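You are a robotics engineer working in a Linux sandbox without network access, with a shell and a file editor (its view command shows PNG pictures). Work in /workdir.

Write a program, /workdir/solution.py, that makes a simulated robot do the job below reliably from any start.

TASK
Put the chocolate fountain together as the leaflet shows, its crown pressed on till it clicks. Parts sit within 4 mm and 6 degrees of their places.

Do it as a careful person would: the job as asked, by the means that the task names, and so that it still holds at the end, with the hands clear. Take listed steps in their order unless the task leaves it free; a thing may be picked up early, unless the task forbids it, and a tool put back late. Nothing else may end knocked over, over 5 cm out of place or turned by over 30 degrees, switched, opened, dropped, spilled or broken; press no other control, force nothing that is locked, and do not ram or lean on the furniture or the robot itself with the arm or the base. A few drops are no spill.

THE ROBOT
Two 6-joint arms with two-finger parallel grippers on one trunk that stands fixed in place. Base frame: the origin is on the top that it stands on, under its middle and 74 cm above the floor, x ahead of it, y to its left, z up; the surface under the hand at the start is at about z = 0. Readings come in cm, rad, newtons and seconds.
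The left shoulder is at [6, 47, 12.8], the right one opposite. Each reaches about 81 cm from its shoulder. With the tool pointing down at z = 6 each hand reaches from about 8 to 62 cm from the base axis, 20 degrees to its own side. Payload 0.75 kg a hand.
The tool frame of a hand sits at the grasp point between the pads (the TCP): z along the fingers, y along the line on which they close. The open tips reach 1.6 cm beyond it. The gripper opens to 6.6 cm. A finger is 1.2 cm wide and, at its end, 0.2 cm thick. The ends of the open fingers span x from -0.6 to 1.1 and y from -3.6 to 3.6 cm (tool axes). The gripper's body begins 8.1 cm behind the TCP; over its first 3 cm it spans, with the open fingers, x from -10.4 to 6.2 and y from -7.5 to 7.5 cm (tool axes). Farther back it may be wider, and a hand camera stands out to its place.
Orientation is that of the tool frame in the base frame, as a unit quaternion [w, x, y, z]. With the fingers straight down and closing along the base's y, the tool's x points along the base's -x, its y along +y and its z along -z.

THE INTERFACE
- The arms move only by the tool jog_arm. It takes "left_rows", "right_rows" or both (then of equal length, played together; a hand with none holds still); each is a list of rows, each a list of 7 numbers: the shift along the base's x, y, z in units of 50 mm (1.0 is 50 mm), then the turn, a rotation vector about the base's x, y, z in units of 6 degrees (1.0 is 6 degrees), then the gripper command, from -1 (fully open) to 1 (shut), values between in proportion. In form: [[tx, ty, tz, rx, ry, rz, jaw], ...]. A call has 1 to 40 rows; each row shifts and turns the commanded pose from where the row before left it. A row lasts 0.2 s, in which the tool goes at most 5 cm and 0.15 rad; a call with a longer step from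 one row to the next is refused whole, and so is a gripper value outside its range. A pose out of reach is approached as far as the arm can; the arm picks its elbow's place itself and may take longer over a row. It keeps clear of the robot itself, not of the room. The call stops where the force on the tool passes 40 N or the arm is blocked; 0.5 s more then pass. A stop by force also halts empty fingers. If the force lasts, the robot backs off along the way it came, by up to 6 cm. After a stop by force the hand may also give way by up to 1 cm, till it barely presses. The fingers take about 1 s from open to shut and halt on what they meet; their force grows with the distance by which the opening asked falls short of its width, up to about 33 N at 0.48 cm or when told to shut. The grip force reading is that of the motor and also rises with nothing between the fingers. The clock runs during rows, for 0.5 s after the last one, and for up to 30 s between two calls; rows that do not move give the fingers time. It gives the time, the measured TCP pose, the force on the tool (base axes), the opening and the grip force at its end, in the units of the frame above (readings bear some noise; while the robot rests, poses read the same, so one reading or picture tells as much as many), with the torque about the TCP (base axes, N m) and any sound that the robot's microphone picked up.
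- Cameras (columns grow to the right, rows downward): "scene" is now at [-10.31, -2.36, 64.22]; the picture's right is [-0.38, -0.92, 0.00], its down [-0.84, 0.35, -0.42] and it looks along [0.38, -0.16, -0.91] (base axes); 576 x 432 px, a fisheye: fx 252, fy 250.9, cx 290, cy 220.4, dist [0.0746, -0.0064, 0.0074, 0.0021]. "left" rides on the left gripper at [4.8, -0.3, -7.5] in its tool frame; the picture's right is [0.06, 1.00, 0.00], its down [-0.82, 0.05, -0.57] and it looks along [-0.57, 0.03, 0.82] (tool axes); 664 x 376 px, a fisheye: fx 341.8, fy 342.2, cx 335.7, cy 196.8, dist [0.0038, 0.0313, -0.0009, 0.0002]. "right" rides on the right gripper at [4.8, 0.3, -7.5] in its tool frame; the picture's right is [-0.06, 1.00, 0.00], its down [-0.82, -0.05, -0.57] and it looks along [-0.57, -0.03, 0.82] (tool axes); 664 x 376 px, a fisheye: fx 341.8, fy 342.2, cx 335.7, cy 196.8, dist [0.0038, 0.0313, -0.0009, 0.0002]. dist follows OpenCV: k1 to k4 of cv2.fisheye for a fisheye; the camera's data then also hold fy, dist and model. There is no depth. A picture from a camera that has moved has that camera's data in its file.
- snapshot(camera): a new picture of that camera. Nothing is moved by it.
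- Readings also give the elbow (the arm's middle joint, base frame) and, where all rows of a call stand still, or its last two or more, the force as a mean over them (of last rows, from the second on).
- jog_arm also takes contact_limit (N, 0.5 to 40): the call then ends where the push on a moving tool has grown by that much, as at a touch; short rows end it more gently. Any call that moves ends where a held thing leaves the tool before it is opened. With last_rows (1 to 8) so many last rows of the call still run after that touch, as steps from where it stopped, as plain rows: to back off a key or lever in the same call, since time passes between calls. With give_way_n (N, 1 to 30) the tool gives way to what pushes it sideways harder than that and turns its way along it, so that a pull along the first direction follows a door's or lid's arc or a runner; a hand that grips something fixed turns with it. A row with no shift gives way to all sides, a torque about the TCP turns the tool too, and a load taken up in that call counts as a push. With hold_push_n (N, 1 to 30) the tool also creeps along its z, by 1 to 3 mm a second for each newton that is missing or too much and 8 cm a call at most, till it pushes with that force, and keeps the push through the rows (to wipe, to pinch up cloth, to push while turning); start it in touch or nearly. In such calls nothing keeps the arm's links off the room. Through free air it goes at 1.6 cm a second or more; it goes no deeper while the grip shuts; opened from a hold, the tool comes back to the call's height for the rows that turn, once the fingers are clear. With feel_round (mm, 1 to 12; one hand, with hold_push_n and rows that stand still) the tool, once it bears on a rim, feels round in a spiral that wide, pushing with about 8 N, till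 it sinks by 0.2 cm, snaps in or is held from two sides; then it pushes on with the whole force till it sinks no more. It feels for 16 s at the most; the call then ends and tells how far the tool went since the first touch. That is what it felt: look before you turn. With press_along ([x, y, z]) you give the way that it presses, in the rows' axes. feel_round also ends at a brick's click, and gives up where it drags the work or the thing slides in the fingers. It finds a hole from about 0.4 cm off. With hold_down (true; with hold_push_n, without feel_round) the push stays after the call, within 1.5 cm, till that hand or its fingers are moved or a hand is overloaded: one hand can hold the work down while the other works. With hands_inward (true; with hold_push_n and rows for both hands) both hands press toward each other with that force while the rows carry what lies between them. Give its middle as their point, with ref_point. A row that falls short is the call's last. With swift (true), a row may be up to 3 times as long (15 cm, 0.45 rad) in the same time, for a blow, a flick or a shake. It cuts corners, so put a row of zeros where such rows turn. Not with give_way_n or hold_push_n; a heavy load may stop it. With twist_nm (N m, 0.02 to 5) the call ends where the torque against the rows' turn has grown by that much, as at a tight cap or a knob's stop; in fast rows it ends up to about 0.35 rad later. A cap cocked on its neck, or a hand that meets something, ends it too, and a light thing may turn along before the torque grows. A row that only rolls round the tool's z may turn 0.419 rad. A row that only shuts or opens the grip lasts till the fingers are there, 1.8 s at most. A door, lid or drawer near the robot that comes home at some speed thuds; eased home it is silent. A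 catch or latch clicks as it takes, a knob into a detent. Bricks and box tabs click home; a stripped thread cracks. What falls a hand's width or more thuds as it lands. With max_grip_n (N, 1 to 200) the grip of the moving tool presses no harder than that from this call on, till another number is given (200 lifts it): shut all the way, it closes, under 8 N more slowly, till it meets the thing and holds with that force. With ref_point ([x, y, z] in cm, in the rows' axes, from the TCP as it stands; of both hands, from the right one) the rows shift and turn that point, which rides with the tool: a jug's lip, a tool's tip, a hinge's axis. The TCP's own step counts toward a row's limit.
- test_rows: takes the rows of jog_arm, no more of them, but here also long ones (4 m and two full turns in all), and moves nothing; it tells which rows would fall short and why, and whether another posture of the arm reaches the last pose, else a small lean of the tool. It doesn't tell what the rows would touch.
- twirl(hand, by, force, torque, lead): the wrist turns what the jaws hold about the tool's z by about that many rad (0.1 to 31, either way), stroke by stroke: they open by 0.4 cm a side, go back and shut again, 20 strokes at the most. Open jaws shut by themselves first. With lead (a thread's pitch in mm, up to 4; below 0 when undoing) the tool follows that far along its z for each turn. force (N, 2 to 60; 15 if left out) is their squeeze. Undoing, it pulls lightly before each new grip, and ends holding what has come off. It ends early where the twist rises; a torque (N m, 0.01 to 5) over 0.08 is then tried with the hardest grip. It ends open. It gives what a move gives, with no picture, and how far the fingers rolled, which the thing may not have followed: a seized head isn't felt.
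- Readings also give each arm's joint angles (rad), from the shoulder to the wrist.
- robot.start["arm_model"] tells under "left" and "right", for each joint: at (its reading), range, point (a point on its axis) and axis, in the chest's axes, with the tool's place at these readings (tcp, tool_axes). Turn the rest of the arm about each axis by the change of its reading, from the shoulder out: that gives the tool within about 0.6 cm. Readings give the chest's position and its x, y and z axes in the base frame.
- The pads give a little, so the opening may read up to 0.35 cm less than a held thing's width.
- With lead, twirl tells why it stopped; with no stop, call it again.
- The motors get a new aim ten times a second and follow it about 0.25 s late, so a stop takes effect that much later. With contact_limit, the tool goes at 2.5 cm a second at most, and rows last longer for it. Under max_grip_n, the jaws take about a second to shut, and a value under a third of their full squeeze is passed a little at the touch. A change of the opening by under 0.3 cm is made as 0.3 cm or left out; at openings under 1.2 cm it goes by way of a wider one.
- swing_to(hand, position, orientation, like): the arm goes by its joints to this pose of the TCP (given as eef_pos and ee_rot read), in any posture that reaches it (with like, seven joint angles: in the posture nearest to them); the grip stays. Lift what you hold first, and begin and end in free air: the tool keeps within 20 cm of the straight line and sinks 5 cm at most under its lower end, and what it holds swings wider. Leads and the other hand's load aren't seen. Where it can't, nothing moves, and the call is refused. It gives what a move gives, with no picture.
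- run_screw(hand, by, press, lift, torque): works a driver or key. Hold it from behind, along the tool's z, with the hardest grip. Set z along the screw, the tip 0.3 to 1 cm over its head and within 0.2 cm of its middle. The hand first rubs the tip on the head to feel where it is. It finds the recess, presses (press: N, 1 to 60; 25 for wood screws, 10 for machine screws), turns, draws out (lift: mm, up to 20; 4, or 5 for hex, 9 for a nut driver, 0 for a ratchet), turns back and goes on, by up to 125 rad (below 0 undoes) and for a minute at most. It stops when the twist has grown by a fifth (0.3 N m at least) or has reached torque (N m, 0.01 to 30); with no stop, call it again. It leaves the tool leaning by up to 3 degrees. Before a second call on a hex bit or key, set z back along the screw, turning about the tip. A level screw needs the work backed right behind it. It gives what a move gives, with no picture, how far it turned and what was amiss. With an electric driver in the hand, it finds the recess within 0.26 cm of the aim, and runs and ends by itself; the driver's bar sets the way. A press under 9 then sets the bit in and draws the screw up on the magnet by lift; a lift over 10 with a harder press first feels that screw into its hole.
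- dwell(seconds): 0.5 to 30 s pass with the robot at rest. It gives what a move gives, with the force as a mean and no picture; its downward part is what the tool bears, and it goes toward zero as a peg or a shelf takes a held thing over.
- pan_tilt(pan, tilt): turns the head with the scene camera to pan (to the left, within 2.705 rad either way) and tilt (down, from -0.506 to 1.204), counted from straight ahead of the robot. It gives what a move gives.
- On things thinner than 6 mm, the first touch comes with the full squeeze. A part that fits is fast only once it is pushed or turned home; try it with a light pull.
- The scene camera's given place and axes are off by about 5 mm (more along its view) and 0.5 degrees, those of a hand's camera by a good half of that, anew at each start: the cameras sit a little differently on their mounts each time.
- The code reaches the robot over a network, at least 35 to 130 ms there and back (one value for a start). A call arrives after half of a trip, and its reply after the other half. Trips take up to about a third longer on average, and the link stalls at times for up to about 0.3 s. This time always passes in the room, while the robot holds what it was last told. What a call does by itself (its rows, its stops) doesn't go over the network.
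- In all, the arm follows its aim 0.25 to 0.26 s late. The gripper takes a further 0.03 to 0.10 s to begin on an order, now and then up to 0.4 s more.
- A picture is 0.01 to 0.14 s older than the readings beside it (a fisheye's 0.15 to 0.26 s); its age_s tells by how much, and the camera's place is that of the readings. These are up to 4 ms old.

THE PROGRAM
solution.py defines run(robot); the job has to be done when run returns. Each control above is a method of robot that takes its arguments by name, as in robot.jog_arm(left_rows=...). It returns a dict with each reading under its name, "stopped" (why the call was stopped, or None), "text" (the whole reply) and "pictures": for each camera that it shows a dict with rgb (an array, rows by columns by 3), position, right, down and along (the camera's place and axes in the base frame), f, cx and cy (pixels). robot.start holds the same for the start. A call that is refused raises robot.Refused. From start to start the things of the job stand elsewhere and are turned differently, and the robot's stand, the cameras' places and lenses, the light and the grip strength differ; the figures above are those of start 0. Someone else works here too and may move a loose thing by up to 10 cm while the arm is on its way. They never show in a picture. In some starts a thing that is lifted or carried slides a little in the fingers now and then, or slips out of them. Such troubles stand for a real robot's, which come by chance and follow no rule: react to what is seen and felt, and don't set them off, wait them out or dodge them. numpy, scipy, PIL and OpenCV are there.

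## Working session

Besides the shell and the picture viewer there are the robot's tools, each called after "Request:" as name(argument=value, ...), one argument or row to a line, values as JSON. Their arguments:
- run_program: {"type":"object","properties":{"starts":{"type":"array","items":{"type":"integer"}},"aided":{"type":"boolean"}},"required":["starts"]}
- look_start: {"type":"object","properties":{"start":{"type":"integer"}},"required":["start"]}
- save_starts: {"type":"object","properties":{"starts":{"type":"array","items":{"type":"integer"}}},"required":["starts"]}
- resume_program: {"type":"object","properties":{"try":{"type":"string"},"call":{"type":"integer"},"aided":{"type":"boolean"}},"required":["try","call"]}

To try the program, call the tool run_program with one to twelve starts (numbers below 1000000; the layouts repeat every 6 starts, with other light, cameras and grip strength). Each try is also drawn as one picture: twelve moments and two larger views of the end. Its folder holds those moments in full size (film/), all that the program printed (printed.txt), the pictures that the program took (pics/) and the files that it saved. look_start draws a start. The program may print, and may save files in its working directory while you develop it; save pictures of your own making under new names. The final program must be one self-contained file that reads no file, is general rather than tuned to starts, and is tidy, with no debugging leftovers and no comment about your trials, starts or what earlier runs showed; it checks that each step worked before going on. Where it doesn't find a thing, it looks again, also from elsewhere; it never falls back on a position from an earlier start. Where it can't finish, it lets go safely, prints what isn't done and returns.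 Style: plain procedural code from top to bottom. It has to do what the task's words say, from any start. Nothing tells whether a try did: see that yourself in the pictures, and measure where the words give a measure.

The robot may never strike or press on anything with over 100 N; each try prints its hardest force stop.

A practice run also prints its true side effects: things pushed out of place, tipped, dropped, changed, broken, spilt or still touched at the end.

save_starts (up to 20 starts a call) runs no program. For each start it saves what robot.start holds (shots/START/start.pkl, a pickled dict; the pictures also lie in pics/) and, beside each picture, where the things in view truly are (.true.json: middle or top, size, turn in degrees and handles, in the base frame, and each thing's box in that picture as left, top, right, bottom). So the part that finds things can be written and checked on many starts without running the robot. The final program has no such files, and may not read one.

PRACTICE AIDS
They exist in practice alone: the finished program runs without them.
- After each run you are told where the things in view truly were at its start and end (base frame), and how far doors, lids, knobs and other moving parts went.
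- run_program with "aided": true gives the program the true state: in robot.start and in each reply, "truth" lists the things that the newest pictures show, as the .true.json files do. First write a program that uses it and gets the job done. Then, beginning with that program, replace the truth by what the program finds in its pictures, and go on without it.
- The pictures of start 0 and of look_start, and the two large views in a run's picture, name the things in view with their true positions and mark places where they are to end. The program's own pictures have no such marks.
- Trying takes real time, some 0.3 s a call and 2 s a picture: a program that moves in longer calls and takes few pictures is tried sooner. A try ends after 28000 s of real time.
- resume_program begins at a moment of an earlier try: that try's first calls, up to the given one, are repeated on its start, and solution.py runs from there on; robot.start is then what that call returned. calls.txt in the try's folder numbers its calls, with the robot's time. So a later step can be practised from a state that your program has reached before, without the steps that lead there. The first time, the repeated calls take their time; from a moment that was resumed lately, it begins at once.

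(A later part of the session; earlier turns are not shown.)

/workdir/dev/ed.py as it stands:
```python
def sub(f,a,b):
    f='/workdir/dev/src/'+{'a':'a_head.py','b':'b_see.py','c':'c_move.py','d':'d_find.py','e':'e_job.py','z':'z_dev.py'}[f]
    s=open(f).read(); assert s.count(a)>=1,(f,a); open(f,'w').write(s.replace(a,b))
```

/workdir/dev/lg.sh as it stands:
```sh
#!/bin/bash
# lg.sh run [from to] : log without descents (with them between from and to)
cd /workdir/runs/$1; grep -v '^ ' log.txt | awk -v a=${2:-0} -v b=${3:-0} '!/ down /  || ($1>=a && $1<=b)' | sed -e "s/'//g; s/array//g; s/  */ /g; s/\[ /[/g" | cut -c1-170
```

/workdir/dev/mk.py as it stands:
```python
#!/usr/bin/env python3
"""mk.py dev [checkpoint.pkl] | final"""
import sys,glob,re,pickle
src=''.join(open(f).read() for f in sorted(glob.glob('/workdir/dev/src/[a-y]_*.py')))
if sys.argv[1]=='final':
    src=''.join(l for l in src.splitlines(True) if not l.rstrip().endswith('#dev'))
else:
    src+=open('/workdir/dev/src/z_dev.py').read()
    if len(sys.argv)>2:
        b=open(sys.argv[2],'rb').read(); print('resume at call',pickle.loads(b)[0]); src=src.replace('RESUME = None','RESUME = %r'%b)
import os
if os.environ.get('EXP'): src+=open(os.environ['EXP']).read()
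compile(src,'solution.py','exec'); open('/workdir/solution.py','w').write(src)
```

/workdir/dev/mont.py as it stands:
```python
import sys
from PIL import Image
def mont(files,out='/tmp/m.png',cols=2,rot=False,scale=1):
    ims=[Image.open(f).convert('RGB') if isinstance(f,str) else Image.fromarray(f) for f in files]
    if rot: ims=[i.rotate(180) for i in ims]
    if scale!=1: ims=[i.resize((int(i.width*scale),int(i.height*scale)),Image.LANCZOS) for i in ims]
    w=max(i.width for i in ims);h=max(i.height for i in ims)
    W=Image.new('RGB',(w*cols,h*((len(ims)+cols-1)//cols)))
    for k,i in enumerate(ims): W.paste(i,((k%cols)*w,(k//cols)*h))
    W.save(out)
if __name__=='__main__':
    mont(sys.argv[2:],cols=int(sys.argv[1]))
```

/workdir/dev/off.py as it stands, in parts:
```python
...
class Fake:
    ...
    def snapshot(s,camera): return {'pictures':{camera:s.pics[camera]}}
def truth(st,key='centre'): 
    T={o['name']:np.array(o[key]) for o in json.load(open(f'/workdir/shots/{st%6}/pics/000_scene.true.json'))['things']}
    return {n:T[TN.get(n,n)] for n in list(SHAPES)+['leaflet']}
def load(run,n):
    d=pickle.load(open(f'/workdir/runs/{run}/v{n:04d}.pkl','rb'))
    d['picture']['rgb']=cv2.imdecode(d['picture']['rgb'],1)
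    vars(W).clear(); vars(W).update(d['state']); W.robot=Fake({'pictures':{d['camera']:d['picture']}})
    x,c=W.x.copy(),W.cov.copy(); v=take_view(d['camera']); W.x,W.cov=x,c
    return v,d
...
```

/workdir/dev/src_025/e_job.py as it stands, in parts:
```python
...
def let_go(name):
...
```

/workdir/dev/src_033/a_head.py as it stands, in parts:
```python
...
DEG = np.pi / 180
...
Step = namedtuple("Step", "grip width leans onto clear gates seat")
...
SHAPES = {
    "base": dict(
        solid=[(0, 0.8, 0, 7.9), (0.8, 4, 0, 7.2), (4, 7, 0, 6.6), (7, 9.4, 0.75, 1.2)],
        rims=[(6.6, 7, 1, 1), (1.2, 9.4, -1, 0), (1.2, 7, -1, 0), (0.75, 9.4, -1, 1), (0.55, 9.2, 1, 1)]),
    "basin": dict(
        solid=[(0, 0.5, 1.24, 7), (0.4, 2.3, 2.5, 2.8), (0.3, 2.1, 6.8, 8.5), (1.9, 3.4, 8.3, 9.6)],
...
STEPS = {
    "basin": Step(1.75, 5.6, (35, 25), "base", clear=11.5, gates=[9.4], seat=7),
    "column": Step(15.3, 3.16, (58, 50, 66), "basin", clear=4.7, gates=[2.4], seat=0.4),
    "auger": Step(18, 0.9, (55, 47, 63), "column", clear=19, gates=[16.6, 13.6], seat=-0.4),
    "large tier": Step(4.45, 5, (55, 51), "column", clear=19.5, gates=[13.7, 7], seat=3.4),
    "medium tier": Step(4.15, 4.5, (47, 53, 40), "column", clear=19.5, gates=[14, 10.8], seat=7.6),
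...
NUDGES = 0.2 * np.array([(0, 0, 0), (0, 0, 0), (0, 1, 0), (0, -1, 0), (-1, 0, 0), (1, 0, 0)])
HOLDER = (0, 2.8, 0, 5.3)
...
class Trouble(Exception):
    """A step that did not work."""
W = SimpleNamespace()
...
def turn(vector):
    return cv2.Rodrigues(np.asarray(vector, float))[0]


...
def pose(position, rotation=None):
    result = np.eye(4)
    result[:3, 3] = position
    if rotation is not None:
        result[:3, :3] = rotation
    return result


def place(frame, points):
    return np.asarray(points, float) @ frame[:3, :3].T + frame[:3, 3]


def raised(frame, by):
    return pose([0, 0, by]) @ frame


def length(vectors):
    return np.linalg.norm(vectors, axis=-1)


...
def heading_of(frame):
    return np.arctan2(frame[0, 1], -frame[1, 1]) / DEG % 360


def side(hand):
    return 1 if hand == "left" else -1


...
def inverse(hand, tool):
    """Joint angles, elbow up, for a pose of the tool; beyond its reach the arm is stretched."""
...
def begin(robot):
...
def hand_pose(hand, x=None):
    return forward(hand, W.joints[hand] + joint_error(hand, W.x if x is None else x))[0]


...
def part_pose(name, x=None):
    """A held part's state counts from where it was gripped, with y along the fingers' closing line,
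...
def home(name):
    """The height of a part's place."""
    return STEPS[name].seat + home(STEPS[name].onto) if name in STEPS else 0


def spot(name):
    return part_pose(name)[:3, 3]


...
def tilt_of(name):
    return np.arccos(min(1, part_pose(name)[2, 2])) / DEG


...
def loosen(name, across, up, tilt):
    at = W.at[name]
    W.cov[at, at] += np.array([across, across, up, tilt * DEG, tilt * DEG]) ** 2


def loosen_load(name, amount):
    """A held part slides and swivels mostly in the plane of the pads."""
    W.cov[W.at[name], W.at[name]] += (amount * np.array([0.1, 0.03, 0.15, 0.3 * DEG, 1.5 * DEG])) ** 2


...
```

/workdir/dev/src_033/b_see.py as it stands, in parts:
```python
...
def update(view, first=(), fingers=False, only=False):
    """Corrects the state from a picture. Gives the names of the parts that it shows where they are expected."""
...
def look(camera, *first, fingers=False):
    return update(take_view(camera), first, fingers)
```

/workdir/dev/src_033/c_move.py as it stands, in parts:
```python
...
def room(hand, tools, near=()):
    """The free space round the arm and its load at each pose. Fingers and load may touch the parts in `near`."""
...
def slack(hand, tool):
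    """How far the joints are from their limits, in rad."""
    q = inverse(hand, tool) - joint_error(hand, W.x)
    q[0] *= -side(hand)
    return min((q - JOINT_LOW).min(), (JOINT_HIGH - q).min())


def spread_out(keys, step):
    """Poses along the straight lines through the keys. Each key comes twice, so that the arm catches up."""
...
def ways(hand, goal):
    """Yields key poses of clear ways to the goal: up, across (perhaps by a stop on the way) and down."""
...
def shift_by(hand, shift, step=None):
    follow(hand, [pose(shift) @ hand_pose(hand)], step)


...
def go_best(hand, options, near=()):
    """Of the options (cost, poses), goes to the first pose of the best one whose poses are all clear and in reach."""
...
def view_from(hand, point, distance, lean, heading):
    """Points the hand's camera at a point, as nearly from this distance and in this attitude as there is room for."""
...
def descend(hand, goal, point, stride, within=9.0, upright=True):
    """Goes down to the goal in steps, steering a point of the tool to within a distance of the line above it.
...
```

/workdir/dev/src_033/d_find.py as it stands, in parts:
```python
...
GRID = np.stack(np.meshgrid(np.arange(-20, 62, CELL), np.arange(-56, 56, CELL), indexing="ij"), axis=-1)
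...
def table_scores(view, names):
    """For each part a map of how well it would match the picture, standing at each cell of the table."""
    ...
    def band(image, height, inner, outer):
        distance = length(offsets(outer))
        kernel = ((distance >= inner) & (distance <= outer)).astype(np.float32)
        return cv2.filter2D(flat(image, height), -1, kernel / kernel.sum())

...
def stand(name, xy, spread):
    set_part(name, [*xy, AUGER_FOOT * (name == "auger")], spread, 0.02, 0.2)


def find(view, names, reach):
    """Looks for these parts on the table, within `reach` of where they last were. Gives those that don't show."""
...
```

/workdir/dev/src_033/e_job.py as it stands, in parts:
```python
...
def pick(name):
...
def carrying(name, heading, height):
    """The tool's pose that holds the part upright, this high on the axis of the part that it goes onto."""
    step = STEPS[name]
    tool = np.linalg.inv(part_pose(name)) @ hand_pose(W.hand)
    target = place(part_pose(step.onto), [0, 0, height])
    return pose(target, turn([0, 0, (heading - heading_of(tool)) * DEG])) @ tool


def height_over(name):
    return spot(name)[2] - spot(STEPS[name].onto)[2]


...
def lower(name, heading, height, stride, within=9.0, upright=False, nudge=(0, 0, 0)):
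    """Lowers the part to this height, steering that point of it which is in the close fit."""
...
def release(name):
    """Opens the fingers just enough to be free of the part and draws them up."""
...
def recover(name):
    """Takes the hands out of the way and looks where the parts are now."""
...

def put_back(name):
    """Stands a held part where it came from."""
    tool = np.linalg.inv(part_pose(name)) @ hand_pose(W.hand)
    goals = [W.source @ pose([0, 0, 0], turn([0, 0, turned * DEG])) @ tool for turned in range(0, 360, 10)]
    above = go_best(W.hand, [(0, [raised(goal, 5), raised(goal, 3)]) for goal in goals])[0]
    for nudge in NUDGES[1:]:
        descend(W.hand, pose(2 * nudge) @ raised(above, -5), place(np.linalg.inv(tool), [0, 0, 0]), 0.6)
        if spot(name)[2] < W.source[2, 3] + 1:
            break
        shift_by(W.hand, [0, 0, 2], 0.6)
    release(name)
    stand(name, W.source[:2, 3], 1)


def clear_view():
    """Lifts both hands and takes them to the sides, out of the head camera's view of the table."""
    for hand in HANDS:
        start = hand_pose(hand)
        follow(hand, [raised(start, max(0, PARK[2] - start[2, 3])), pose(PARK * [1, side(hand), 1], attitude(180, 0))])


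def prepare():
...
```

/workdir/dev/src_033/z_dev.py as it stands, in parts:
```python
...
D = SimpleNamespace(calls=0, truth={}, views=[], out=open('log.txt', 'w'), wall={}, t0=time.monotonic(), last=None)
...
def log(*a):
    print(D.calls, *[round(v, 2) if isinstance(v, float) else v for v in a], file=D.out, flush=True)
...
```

```bash
cd /workdir/dev; cat > exp5.py <<'E'

def _run(robot):
    begin(robot); prepare()
    STEPS['column'] = STEPS['column']._replace(grip=11.4, width=3.7)
    name = 'column'; W.hand = hand = 'left'
    def tr(tag):
        r = W.robot.snapshot(camera='scene'); o = D.truth.get('fountain column', {})
        log(tag, 't', W.read['t'], o.get('centre'), o.get('tilt'), 'hand', hand_pose(hand)[:3, 3], W.read['left_opening'])
    for trial in range(3):
        try:
            W.tried = []
            try: pick(name)
            except Trouble as t:
                log('pick trouble', t)
                if name not in W.held or W.read['left_opening'] < 1: raise
            tr('lifted')
            for k in range(4):
                shift_by(hand, [0, 0, 3], 0.5); tr('up'); shift_by(hand, [0, 0, -3], 0.5); tr('down')
            shift_by(hand, [0, 0, -D.truth['fountain column']['centre'][2] + 8.3], 0.5)
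            raise Trouble('done')
        except Trouble as t:
            log('TROUBLE', t); tr('after'); last = spot(name); release(name); stand(name, last[:2], 2); W.known.remove(name); recover(name)
E
EXP=exp5.py ./mk.py dev ../runs/034_start22/check_column.pkl
```

```text
resume at call 84
```

Request:
resume_program(
  try="034_start22",
  call=84,
  aided=true,
)

```text
start 22: the program ran to its end; ended at 187 s after 81 calls; force stops 0; side effects: none; picture: runs/035_start22/film.png
truly, at the start (base frame, cm): fountain base middle [17.9, 2.8, 4.7], turned -83.0 degrees; fountain basin middle [9.1, 23.3, 1.7], turned -92.0 degrees; fountain column middle [28.1, 16.6, 8.3], turned -94.0 degrees; auger middle [31.9, 27.5, 9.8], turned -68.0 degrees; large tier middle [22.9, -33.0, 2.3], turned -117.0 degrees; medium tier middle [-0.5, -14.4, 2.1], turned -90.0 degrees; small tier middle [5.7, -32.2, 1.9], turned -56.0 degrees; fountain crown middle [10.0, -17.4, 1.4], turned -71.0 degrees; leaflet middle [46.2, -28.4, 13.3], turned -91.0 degrees; auger holder middle [31.9, 27.5, 1.4], turned -68.0 degrees
truly, at the end (base frame, cm): fountain base middle [17.9, 2.8, 4.7], turned -83.0 degrees; fountain basin middle [17.8, 2.9, 8.7], turned -101.0 degrees; fountain column middle [28.5, 16.8, 8.3], turned -98.0 degrees; auger middle [31.9, 27.5, 9.8], turned -68.0 degrees; large tier middle [22.9, -33.0, 2.3], turned -117.0 degrees; medium tier middle [-0.5, -14.4, 2.1], turned -90.0 degrees; small tier middle [5.7, -32.2, 1.9], turned -56.0 degrees; fountain crown middle [10.0, -17.4, 1.4], turned -71.0 degrees; auger holder middle [31.9, 27.5, 1.4], turned -68.0 degrees; leaflet middle [46.2, -28.4, 13.3], turned -91.0 degrees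; taper candle middle [19.9, -84.0, 7.0], turned -90.0 degrees; taper candle middle [14.1, -84.0, 7.0], turned -90.0 degrees

    park(hand)
    ~~~~^^^^^^
  File "solution.py", line 724, in park
    go_best(hand, [(length(shift) / 2 + angle_between(rotation, attitude(180, 0)) / 30, [pose(aside + shift, rotation)])
    ~~~~~~~^^^^^^^^^^^^^^^^^^^^^^^^^^^^^^^^^^^^^^^^^^^^^^^^^^^^^^^^^^^^^^^^^^^^^^^^^^^^^^^^^^^^^^^^^^^^^^^^^^^^^^^^^^^^^
                   for shift in shifts for rotation in rotations])
                   ^^^^^^^^^^^^^^^^^^^^^^^^^^^^^^^^^^^^^^^^^^^^^^^
  File "solution.py", line 712, in go_best
    raise Trouble(f"the {hand} hand finds no clear way")
<run_path>.Trouble: the left hand finds no clear way
```

```bash
cd /workdir/dev; ./lg.sh 035_start22 | cut -c1-220
```

```text
86 go left [28.77 16.78 18.51] heading 184 lean 58 room 1.2 slack 0.05 keys 5 top 19 way room 1.1 margin 1.2 failed 0
88 look left [colum, basin, mediu, small, crown] colum d=[0.15 0.11 0.04] tilt 0.3/0 
95 look left [colum, basin] colum d=[0.1 0.2 0.03] tilt 0.3/0 
99 gripped 3.63 25.2 (([-0.05, -0.08, 0.11]), ([0. , 0.01, 0. ]))
101 look left [basin] colum d=[0.35 0.11 2.84] tilt 1.6/1 base d=[0.09 0.11 -0.03] tilt 0.0/0 MISSING [column]
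102 look left [basin] colum d=[0.36 0.1 2.87] tilt 1.6/1 base d=[0.09 0.11 -0.04] tilt 0.0/0 MISSING [column]
103 look left [basin] colum d=[0.28 0.09 2.82] tilt 1.5/1 base d=[0.09 0.12 -0.04] tilt 0.0/0 MISSING [column]
103 pick trouble the column is not where it should be
104 lifted t 112.8 [27.7, 16.8, 8.6] 1 hand [28.75 17. 14.47] 3.6
106 up t 122.7 [27.7, 16.8, 11.6] 1 hand [28.87 16.92 17.58] 3.6
110 up t 126.8 [27.7, 16.9, 11.5] 1 hand [28.82 16.97 17.55] 3.6
114 up t 130.8 [27.8, 16.8, 11.7] 1 hand [28.9 16.87 17.69] 3.6
118 up t 134.8 [27.8, 16.8, 11.5] 1 hand [28.87 16.9 17.51] 3.6
121 TROUBLE done
122 after t 138.4 [28.0, 16.6, 8.4] 2 hand [28.93 16.82 14.41] 3.6
125 go left [24. 50. 33.] heading 180 lean 0 room 21.4 slack 0.20 keys 2 top 33 way room 2.0 margin 1.2 failed 0
128 look scene [basin, large, mediu, small, crown] 
128 look scene [colum] colum d=[0.12 0.09 0.03] tilt 0.0/0 
128 found column [28.32 16.69 0. ] score 0.80
130 go left [28.96 16.73 18.51] heading 184 lean 58 room 1.3 slack 0.04 keys 2 top 34 way room 1.6 margin 1.2 failed 0
132 look left [colum, basin, crown] colum d=[0.17 0.12 0.04] tilt 0.4/0 
137 look left [colum, basin] colum d=[0.16 0.16 0.03] tilt 0.4/0 
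142 gripped 3.58 24.9 (([0.27, -0.08, 0.23]), ([0. , 0.01, -0. ]))
144 look left [colum, basin] colum d=[0.1 0.1 -0.02] tilt 1.5/2 base d=[0.05 0.06 -0.06] tilt 0.0/0 
145 lifted t 163.2 [28.2, 16.9, 11.5] 2 hand [28.69 17.03 14.37] 3.58
147 up t 166.8 [28.4, 16.8, 14.4] 2 hand [28.88 16.85 17.4 ] 3.58
151 up t 170.8 [28.3, 16.9, 14.3] 2 hand [28.82 16.92 17.3 ] 3.58
155 up t 174.8 [28.4, 16.8, 14.4] 2 hand [28.87 16.89 17.4 ] 3.58
159 up t 178.8 [28.3, 16.9, 14.4] 2 hand [28.78 16.93 17.38] 3.58
162 TROUBLE done
163 after t 183.5 [28.4, 16.8, 8.3] 0 hand [28.85 16.88 11.3 ] 3.58
165 Traceback (most recent call last):
<run_path>.Trouble: done

During handling of the above exception, another exception occurred:

Traceback (most recent call last):
<run_path>.Trouble: the left hand finds no clear way

165 end t=187 wall 237 cpu 14 {test_rows: (5, 2), jog_arm: (25, 58), snapshot: (29, 50), jog_arm1: (21, 23), pan_tilt: (1, 1)}
```

```bash
cd /workdir/dev; cat > exp5.py <<'E'

_shift = shift_by
def shift_by(hand, shift, step=None):
    if list(shift) == [0, 0, 4.5]: return _shift(hand, [0, 0, 9], 2)
    return _shift(hand, shift, step)
def _run(robot):
    begin(robot); prepare()
    STEPS['column'] = STEPS['column']._replace(grip=11.4, width=3.7)
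    name = 'column'; W.hand = hand = 'left'
    def tr(tag):
        r = W.robot.snapshot(camera='scene'); o = D.truth.get('fountain column', {})
        log(tag, 't', W.read['t'], o.get('centre'), o.get('tilt'), 'hand', hand_pose(hand)[:3, 3], W.read['left_opening'])
    try: pick(name)
    except Trouble as t: log('pick trouble', t)
    tr('lifted')
    for k in range(2):
        shift_by(hand, [0, 0, 3], 0.5); tr('up'); shift_by(hand, [0, 0, -3], 0.5); tr('down')
E
EXP=exp5.py ./mk.py dev ../runs/034_start22/check_column.pkl
```

```text
resume at call 84
```

Request:
resume_program(
  try="034_start22",
  call=84,
  aided=true,
)

```text
start 22: the program ran to its end; ended at 122 s after 25 calls; force stops 0; side effects: ft column is still touched; picture: runs/036_start22/film.png
truly, at the start (base frame, cm): fountain base middle [17.9, 2.8, 4.7], turned -83.0 degrees; fountain basin middle [9.1, 23.3, 1.7], turned -92.0 degrees; fountain column middle [28.1, 16.6, 8.3], turned -94.0 degrees; auger middle [31.9, 27.5, 9.8], turned -68.0 degrees; large tier middle [22.9, -33.0, 2.3], turned -117.0 degrees; medium tier middle [-0.5, -14.4, 2.1], turned -90.0 degrees; small tier middle [5.7, -32.2, 1.9], turned -56.0 degrees; fountain crown middle [10.0, -17.4, 1.4], turned -71.0 degrees; leaflet middle [46.2, -28.4, 13.3], turned -91.0 degrees; auger holder middle [31.9, 27.5, 1.4], turned -68.0 degrees
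truly, at the end (base frame, cm): fountain base middle [17.9, 2.8, 4.7], turned -83.0 degrees; fountain basin middle [17.8, 2.9, 8.7], turned -101.0 degrees; fountain column middle [28.1, 16.7, 17.1], turned -94.0 degrees; auger middle [31.9, 27.5, 9.8], turned -68.0 degrees; large tier middle [22.9, -33.0, 2.3], turned -117.0 degrees; medium tier middle [-0.5, -14.4, 2.1], turned -90.0 degrees; small tier middle [5.7, -32.2, 1.9], turned -56.0 degrees; fountain crown middle [10.0, -17.4, 1.4], turned -71.0 degrees; auger holder middle [31.9, 27.5, 1.4], turned -68.0 degrees; leaflet middle [46.2, -28.4, 13.3], turned -91.0 degrees; taper candle middle [19.9, -84.0, 7.0], turned -90.0 degrees; taper candle middle [14.1, -84.0, 7.0], turned -90.0 degrees
```

```bash
cd /workdir/dev; ./lg.sh 036_start22 | cut -c1-220
```

```text
86 go left [28.77 16.78 18.51] heading 184 lean 58 room 1.2 slack 0.05 keys 5 top 19 way room 1.1 margin 1.2 failed 0
88 look left [colum, basin, mediu, small, crown] colum d=[0.06 0.08 0.04] tilt 0.3/0 
94 look left [colum, basin] colum d=[0.11 0.17 0.03] tilt 0.3/0 
98 gripped 3.63 25.0 (([-0.03, 0.02, 0.12]), ([0.01, 0.01, -0. ]))
100 look left [colum, basin, mediu, small, crown] colum d=[0.1 0.05 -0.02] tilt 1.1/2 base d=[0.05 0.09 -0.05] tilt 0.0/0 
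101 lifted t 112.2 [28.1, 16.7, 16.0] 2 hand [28.83 16.74 18.99] 3.63
103 up t 115.7 [28.0, 16.6, 18.8] 2 hand [28.78 16.68 21.86] 3.63
107 up t 119.7 [28.0, 16.7, 18.7] 2 hand [28.75 16.72 21.81] 3.63
109 end t=122 wall 42 cpu 4 {test_rows: (2, 1), jog_arm: (6, 13), snapshot: (8, 14), jog_arm1: (9, 10)}
```

```bash
cd /workdir/dev; python3 - <<'E'
import cv2, numpy as np
L=[('034_start14',397),('034_start14',402),('034_start17',404),('034_start19',379),('034_start19',381),('034_start16',307)]
import os
ims=[]
for r,n in L:
    while not os.path.exists('/workdir/runs/%s/v%04d.jpg'%(r,n)): n+=1
    i=cv2.imread('/workdir/runs/%s/v%04d.jpg'%(r,n))[0:640,330:1000].copy(); cv2.putText(i,'%s %d'%(r,n),(5,20),0,0.7,(0,255,255),2); ims.append(i)
cv2.imwrite('/tmp/m.png',np.vstack([np.hstack(ims[:3]),np.hstack(ims[3:])]))
E
./lg.sh 034_start16 | awk '$1>=105 && $1<=135' | cut -c1-200
```

```text
105 look left [colum, basin, small, crown] colum d=[0.11 0.14 0.03] tilt 0.2/0 
113 look left [colum, basin, crown] colum d=[0.06 0.14 0.04] tilt 0.0/0 
118 gripped 3.1 31.2 (([0.02, 0.03, 0.15]), ([-0., 0., 0.]))
120 look left [colum, basin, crown] colum d=[0.11 0.11 -0.06] tilt 1.7/2 base d=[0.05 0.05 -0.07] tilt 0.1/0 
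121 go right [22.96 -2.58 18.07] heading 130 lean 85 room 2.8 slack 0.51 keys 2 top 34 way room 2.8 margin 1.2 failed 0
123 look right [basin] basin d=[0.08 0.12 -0.04] tilt 0.1/0 
124 TROUBLE the left hand finds no clear way
125 go left [24. 40. 25.] heading 220 lean 51 room 9.6 slack 0.05 keys 2 top 25 way room 1.6 margin 1.2 failed 2
127 go right [24. -50. 33.] heading 180 lean 0 room 18.9 slack 0.18 keys 2 top 33 way room 3.5 margin 1.2 failed 0
130 look scene [basin, large, mediu, small, crown] 
131 go right [22.92 -2.57 18.1 ] heading 130 lean 85 room 2.8 slack 0.51 keys 2 top 33 way room 2.8 margin 1.2 failed 0
133 look right [basin, auger] basin d=[0.17 0.11 -0.05] tilt 0.1/0 
```

View /tmp/m.png

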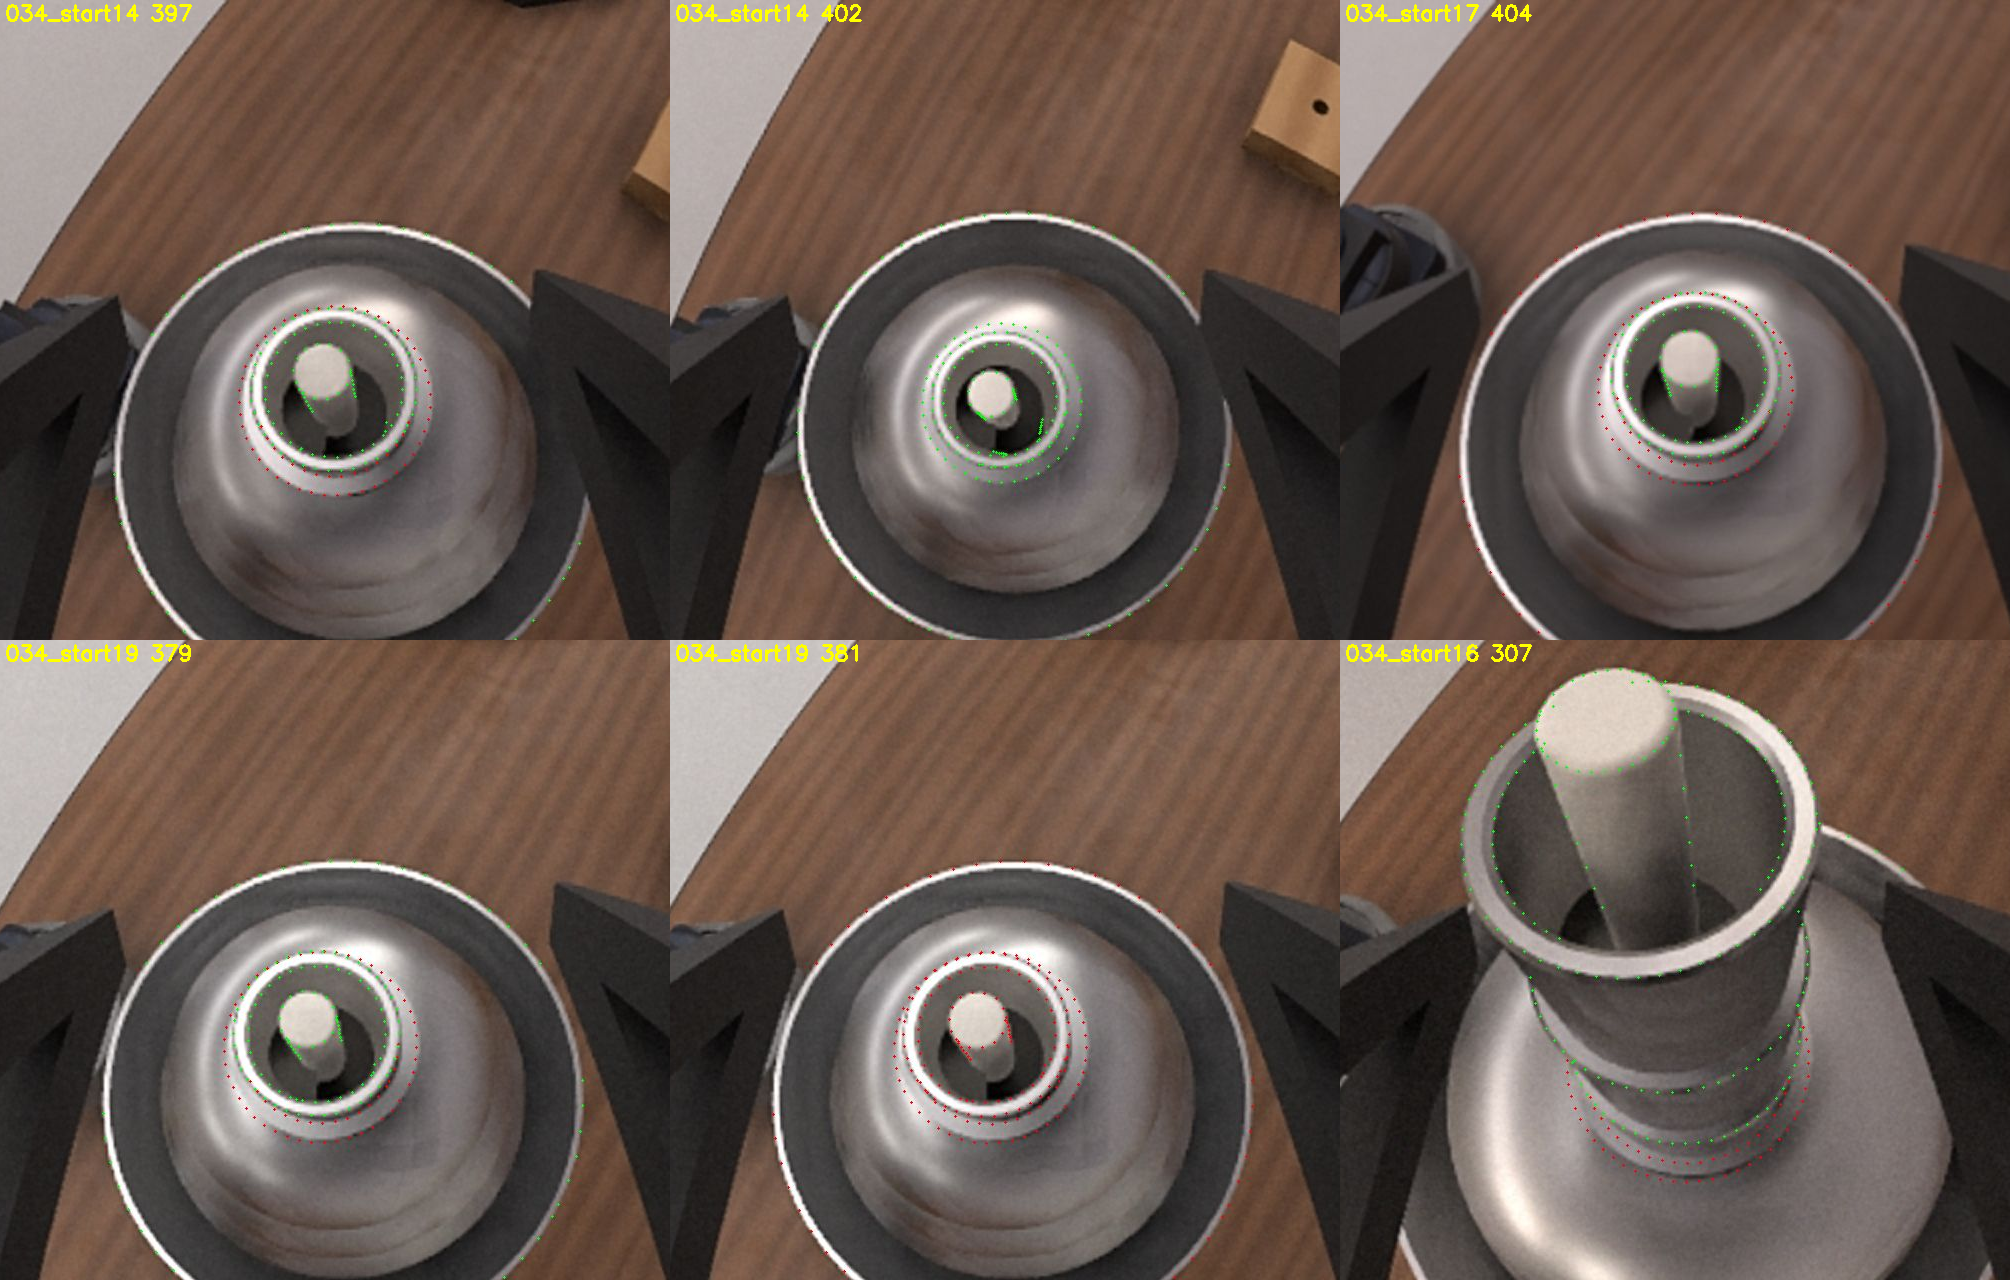

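```bash
cd /workdir/dev; cat > /tmp/a.py <<'E'
exec(open('off.py').read())
v,d=load('034_start16',123)
name='column'; hand=W.hand; step=STEPS[name]
print('now',hand_pose(hand)[:3,3],heading_of(hand_pose(hand)),np.degrees(np.arccos(-hand_pose(hand)[2,2])),slack(hand,hand_pose(hand)),inverse(hand,hand_pose(hand)))
for n in W.known: print(n,spot(n))
for heading in range(200,280,16):
    poses=[carrying(name, heading, step.clear + 1.5), carrying(name, heading, step.seat)]
    print(heading,min(slack(hand,t) for t in poses),room(hand,spread_out(poses,3),W.built).min(), len(list(ways(hand,poses[0]))))
goal=carrying(name,240,step.clear+1.5); start=hand_pose(hand)
for h in (29,33):
    keys=[start,raised(start,h-start[2,3]),pose([*goal[:2,3],h],goal[:3,:3]),goal]
    P=spread_out(keys,2.5); print(np.array([slack(hand,t) for t in P]),room(hand,P))
E
python3 /tmp/a.py
```

```text
Traceback (most recent call last):
  File "/tmp/a.py", line 1, in <module>
    exec(open('off.py').read())
    ~~~~^^^^^^^^^^^^^^^^^^^^^^^
  File "<string>", line 3, in <module>
ModuleNotFoundError: No module named 'mont'
```

```bash
cd /workdir/dev; PYTHONPATH=. python3 /tmp/a.py
```

```text
Traceback (most recent call last):
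  File "/tmp/a.py", line 1, in <module>
    exec(open('off.py').read())
    ~~~~^^^^^^^^^^^^^^^^^^^^^^^
  File "<string>", line 2, in <module>
  File "<string>", line 15, in <module>
ModuleNotFoundError: No module named 'cv2'
```

```bash
cd /workdir/dev; echo $PYTHONPATH; cp /tmp/a.py y1.py; python3 y1.py
```

```text
now [28.9  16.74 18.6 ] 183.5991688658271 51.1339438271118 0.0999750464691096 [-0.65  0.47  1.29 -0.6   2.06 -0.82]
crown [ 10.17 -17.3   -0.01]
auger [32.02 27.6   0.6 ]
column [27.98 16.98  3.25]
basin [17.95  2.92  6.9 ]
small tier [  5.89 -32.11  -0.  ]
base [17.95  2.86 -0.07]
medium tier [ -0.35 -14.35   0.01]
large tier [ 23.03 -32.9    0.  ]
200 0.31444988700882637 3.7831218772822086 0
216 0.34349353321101284 3.7831218772822086 0
232 0.32702366939460914 3.783121877282212 0
248 0.2721845916552581 3.783121877282212 0
264 0.17322241153921647 3.783121877282212 0
[ 0.1   0.05 -0.   -0.06 -0.11 -0.17 -0.17 -0.09 -0.    0.09  0.17  0.26  0.36  0.45  0.48  0.44  0.4   0.36  0.3   0.3   0.3   0.3 ] [3.25 4.49 5.32 5.32 5.47 6.28 6.28 5.1  4.11 3.47 3.34 3.34 3.34 3.34 3.35 3.75 3.83 3.66 3.78 3.78 3.77 3.77]
[ 0.1   0.04 -0.02 -0.08 -0.15 -0.21 -0.29 -0.29 -0.19 -0.1  -0.01  0.08  0.17  0.27  0.36  0.46  0.44  0.4   0.36  0.3   0.3   0.3   0.3   0.3 ] [3.25 4.68 5.32 5.32 5.9  7.26 8.16 8.16 8.3  7.72 7.4  7.34 7.34 6.83 5.83 4.96 4.28 3.83 3.66 3.78 3.78 3.78 3.77 3.77]
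```

```bash
cd /workdir/dev; cat ed.py; python3 - <<'E'
import pickle
s=pickle.load(open('/workdir/shots/0/start.pkl','rb'))
for j in s['arm_model']['right']['joints'] if 'joints' in s['arm_model']['right'] else s['arm_model']['right']: print(j)
E
python3 - <<'E'
from ed import sub
sub('b','''    usable -= {*W.held, *(name for name in W.built if "tier" in name)} - set(first)
    names = ["fingers"] * fingers + [name for name in dict.fromkeys([*first, *SHAPES]) if name in usable][:1 if only else None]
''','''    # A fitted tier's collar is easily mixed up with the column's rims, so these are matched before it.
    collars = [name for name in W.built if "tier" in name]
    usable -= {*W.held, *collars} - set(first)
    names = sorted((name for name in dict.fromkeys([*first, *SHAPES]) if name in usable), key=collars.count)
    names = ["fingers"] * fingers + names[:1 if only else None]
''')
sub('e','''        loosen_load(name, 2) if name in W.held else loosen("base" if name in W.built else name, 0.4, 0, 0)
''','''        if name in W.held:
            loosen_load(name, 2)
        elif name not in W.built or not set(seen) & set(W.built):
            loosen("base" if name in W.built else name, 0.4, 0, 0)
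''')
sub('e','''    """Counts the part as fitted if it shows in its place, from here or from further above."""''','''    """Counts the part as fitted if it shows in its place. A tier is never checked from straight above."""''')
sub('e','''    for distance, turned in ((0, 0), (16, 65), (20, 35)):
        with contextlib.suppress(Trouble):
            if distance:
                view_from(hand, spot(name) + [0, 0, height], distance, 40, 180 + turned * side(hand))
''','''    for lean, turned in ((0, 0), (75, 65), (55, 35), (85, 35))["tier" in name:]:
        with contextlib.suppress(Trouble):
            if lean:
                view_from(hand, spot(name) + [0, 0, height], 20, lean, 180 + turned * side(hand))
''')
sub('d','band(light, home("basin") + 2.5, 7.5, 9)]','band(plain, home("basin") + 2.5, 7.5, 9)]')
sub('d','''        if pan == 0:
            find(view, W.known - seen, 13)
''','''        if pan == 0 and "base" in find(view, W.known - seen, 13):
            names = [*names, "base"]
''')
sub('c','for rise in (50, 5) for height','for rise in (50, 5, 0) for height')
sub('a','"column": Step(15.3, 3.16','"column": Step(14.8, 3.16')
sub('a','"auger": Step(18, 0.9','"auger": Step(17, 0.9')
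sub('e','STEPS[name].seat + 0.9 * (name == "auger")','STEPS[name].seat + 1.9 * (name == "auger")')
E
cat > y2.py <<'E'
exec(open('off.py').read())
v,d=load('034_start22',387)
print(spot('base'))
print(update(v))
sc=table_scores(v,['base'])['base']; print(sc.max(), GRID.reshape(-1,2)[sc.argmax()])
print(find(v,['base'],13), spot('base'))
print(update(v), spot('base'))
v,d=load('034_start22',356)
print(update(v,['large tier']), spot('base'))
v,d=load('034_start16',123)
name='column'; hand=W.hand; step=STEPS[name]
t=time.process_time(); print(len(list(ways(hand,carrying(name,240,step.clear+1.5)))), time.process_time()-t)
E
python3 y2.py
```

```text
def sub(f,a,b):
    f='/workdir/dev/src/'+{'a':'a_head.py','b':'b_see.py','c':'c_move.py','d':'d_find.py','e':'e_job.py','z':'z_dev.py'}[f]
    s=open(f).read(); assert s.count(a)>=1,(f,a); open(f,'w').write(s.replace(a,b))
at
range
point
axis
slides
tcp
tool_axes
[16.71  3.68 -0.16]
['small tier', 'crown']
0.7156136 [17.75  2.75]
found base [17.98  2.81  0.  ] score 0.72
[] [17.98  2.81  0.  ]
['basin', 'small tier', 'crown'] [17.97  2.81  0.01]
['basin', 'column', 'auger', 'crown'] [17.93  2.82 -0.15]
17 0.6856291300000001
```

```bash
cd /workdir/dev; python3 - <<'E'
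from ed import sub
sub('e','''def see(hand, name):''','''def swivelled(name):
    return length(W.x[W.at[name]][3:]) > 15 * DEG


def see(hand, name):''')
sub('e','''    seen += look(W.hand) if name == "auger" else see(W.hand, name)
''','''    seen += look(W.hand) if name == "auger" else see(W.hand, name)
    if swivelled(name):
        raise Trouble(f"the {name} has turned in the fingers")
''')
sub('e','''            if (lower(name, heading, gate + 0.35, 0.4, 0.08, nudge=nudge)
''','''            if (tilt_of(name) < 5 and lower(name, heading, gate + 0.35, 0.4, 0.08, nudge=nudge)
''')
sub('e','''        shift_by(W.hand, [0, 0, max(0.5, STEPS[name].clear + 1.5 - height_over(name))], 1)
''','''        shift_by(W.hand, [0, 0, max(0.5, STEPS[name].clear + 1.5 - height_over(name))], 1)
    if name in W.held and swivelled(name):
        put_back(name)
''')
sub('e','''    """Stands a held part where it came from."""
    tool = np.linalg.inv(part_pose(name)) @ hand_pose(W.hand)
    goals = [W.source @ pose([0, 0, 0], turn([0, 0, turned * DEG])) @ tool for turned in range(0, 360, 10)]
    above = go_best(W.hand, [(0, [raised(goal, 5), raised(goal, 3)]) for goal in goals])[0]
    for nudge in NUDGES[1:]:
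        descend(W.hand, pose(2 * nudge) @ raised(above, -5), place(np.linalg.inv(tool), [0, 0, 0]), 0.6)
        if spot(name)[2] < W.source[2, 3] + 1:
            break
        shift_by(W.hand, [0, 0, 2], 0.6)
    release(name)
    stand(name, W.source[:2, 3], 1)
''','''    """Stands a held part where it came from: upright or, failing that, with the hand as it was when it took it."""
    hand, frame = W.held[name]
    tools = [np.linalg.inv(part_pose(name)) @ hand_pose(hand), raised(np.linalg.inv(frame), STEPS[name].grip)]
    goals = [(5 * rank, W.source @ pose([0, 0, 0], turn([0, 0, turned * DEG])) @ tool)
             for rank, tool in enumerate(tools) for turned in range(0, 360, 10)]
    above = go_best(hand, [(cost, [raised(goal, 6), goal]) for cost, goal in goals], near=[name])[0]
    for nudge in NUDGES[1:]:
        descend(hand, pose(2 * nudge) @ raised(above, -6), place(np.linalg.inv(tools[0]), [0, 0, 0]), 0.6)
        if hand_pose(hand)[2, 3] < above[2, 3] - 5 or name != "auger":
            break
        shift_by(hand, [0, 0, 2], 0.6)
    let_go(name)
''')
E
grep -n "near" src/c_move.py; grep -n "holder" src/*.py
```

```text
35:def room(hand, tools, near=()):
36:    """The free space round the arm and its load at each pose. Fingers and load may touch the parts in `near`."""
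38:    everything, far = obstacles(hand, standing), obstacles(hand, standing - set(near))
44:        lowest = bodies[6:] if near else np.vstack([front, bodies])
137:def clear_way(hand, poses, near, margin):
143:            return None if near and margin and "body" in verdict(hand, keys + around) else keys
149:def go_best(hand, options, near=()):
154:        space = room(hand, spread_out(poses, 3), near).min() if spare > 0 else 0
161:                keys = clear_way(hand, poses, near, margin)
163:                    log('go', hand, poses[0][:3, 3], 'heading %.0f lean %.0f' % (heading_of(poses[0]), np.degrees(np.arccos(-poses[0][2, 2]))), 'room %.1f slack %.2f' % (room(hand, poses, near).min(), min(slack(hand, p) for p in poses)), 'keys', len(keys), 'top %.0f' % max(k[2, 3] for k in keys), 'way room %.1f' % room(hand, spread_out(keys, 2)).min(), 'margin', margin, 'failed', len(failed))  #dev
184:    """Points the hand's camera at a point, as nearly from this distance and in this attitude as there is room for."""
src/a_head.py:222:    return any(holder == hand for holder, _ in W.held.values())
src/c_move.py:37:    standing = W.known - {name for name, (holder, _) in W.held.items() if holder == hand}
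src/d_find.py:102:            W.furniture["holder"] = np.array([[*spot(name)[:2], *HOLDER, 0]])
```

```bash
cd /workdir/dev; python3 - <<'E'
s=open('src/e_job.py').read()
a=s.index('def put_back'); b=s.index('def clear_view')
s=s[:a]+'''def put_back(name):
    """Stands a held part where it came from. If it has swivelled, the table sets it upright again."""
    hand, frame = W.held[name]
    tool = raised(np.linalg.inv(frame), STEPS[name].grip) if swivelled(name) else np.linalg.inv(part_pose(name)) @ hand_pose(hand)
    goals = [W.source @ pose([0, 0, 0], turn([0, 0, turned * DEG])) @ tool for turned in range(0, 360, 10)]
    above = go_best(hand, [(0, [raised(goal, 6), raised(goal, 4)]) for goal in goals])[0]
    for nudge in NUDGES[1:]:
        descend(hand, pose(2 * nudge) @ raised(above, -6), place(np.linalg.inv(tool), [0, 0, 0]), 0.6)
        if name != "auger" or spot(name)[2] < HOLDER[1] - 1:
            break
        shift_by(hand, [0, 0, 2], 0.6)
    release(name)
    stand(name, W.source[:2, 3], 1)


'''+s[b:]
open('src/e_job.py','w').write(s)
E
./mk.py dev
```

```text
(no output)
```

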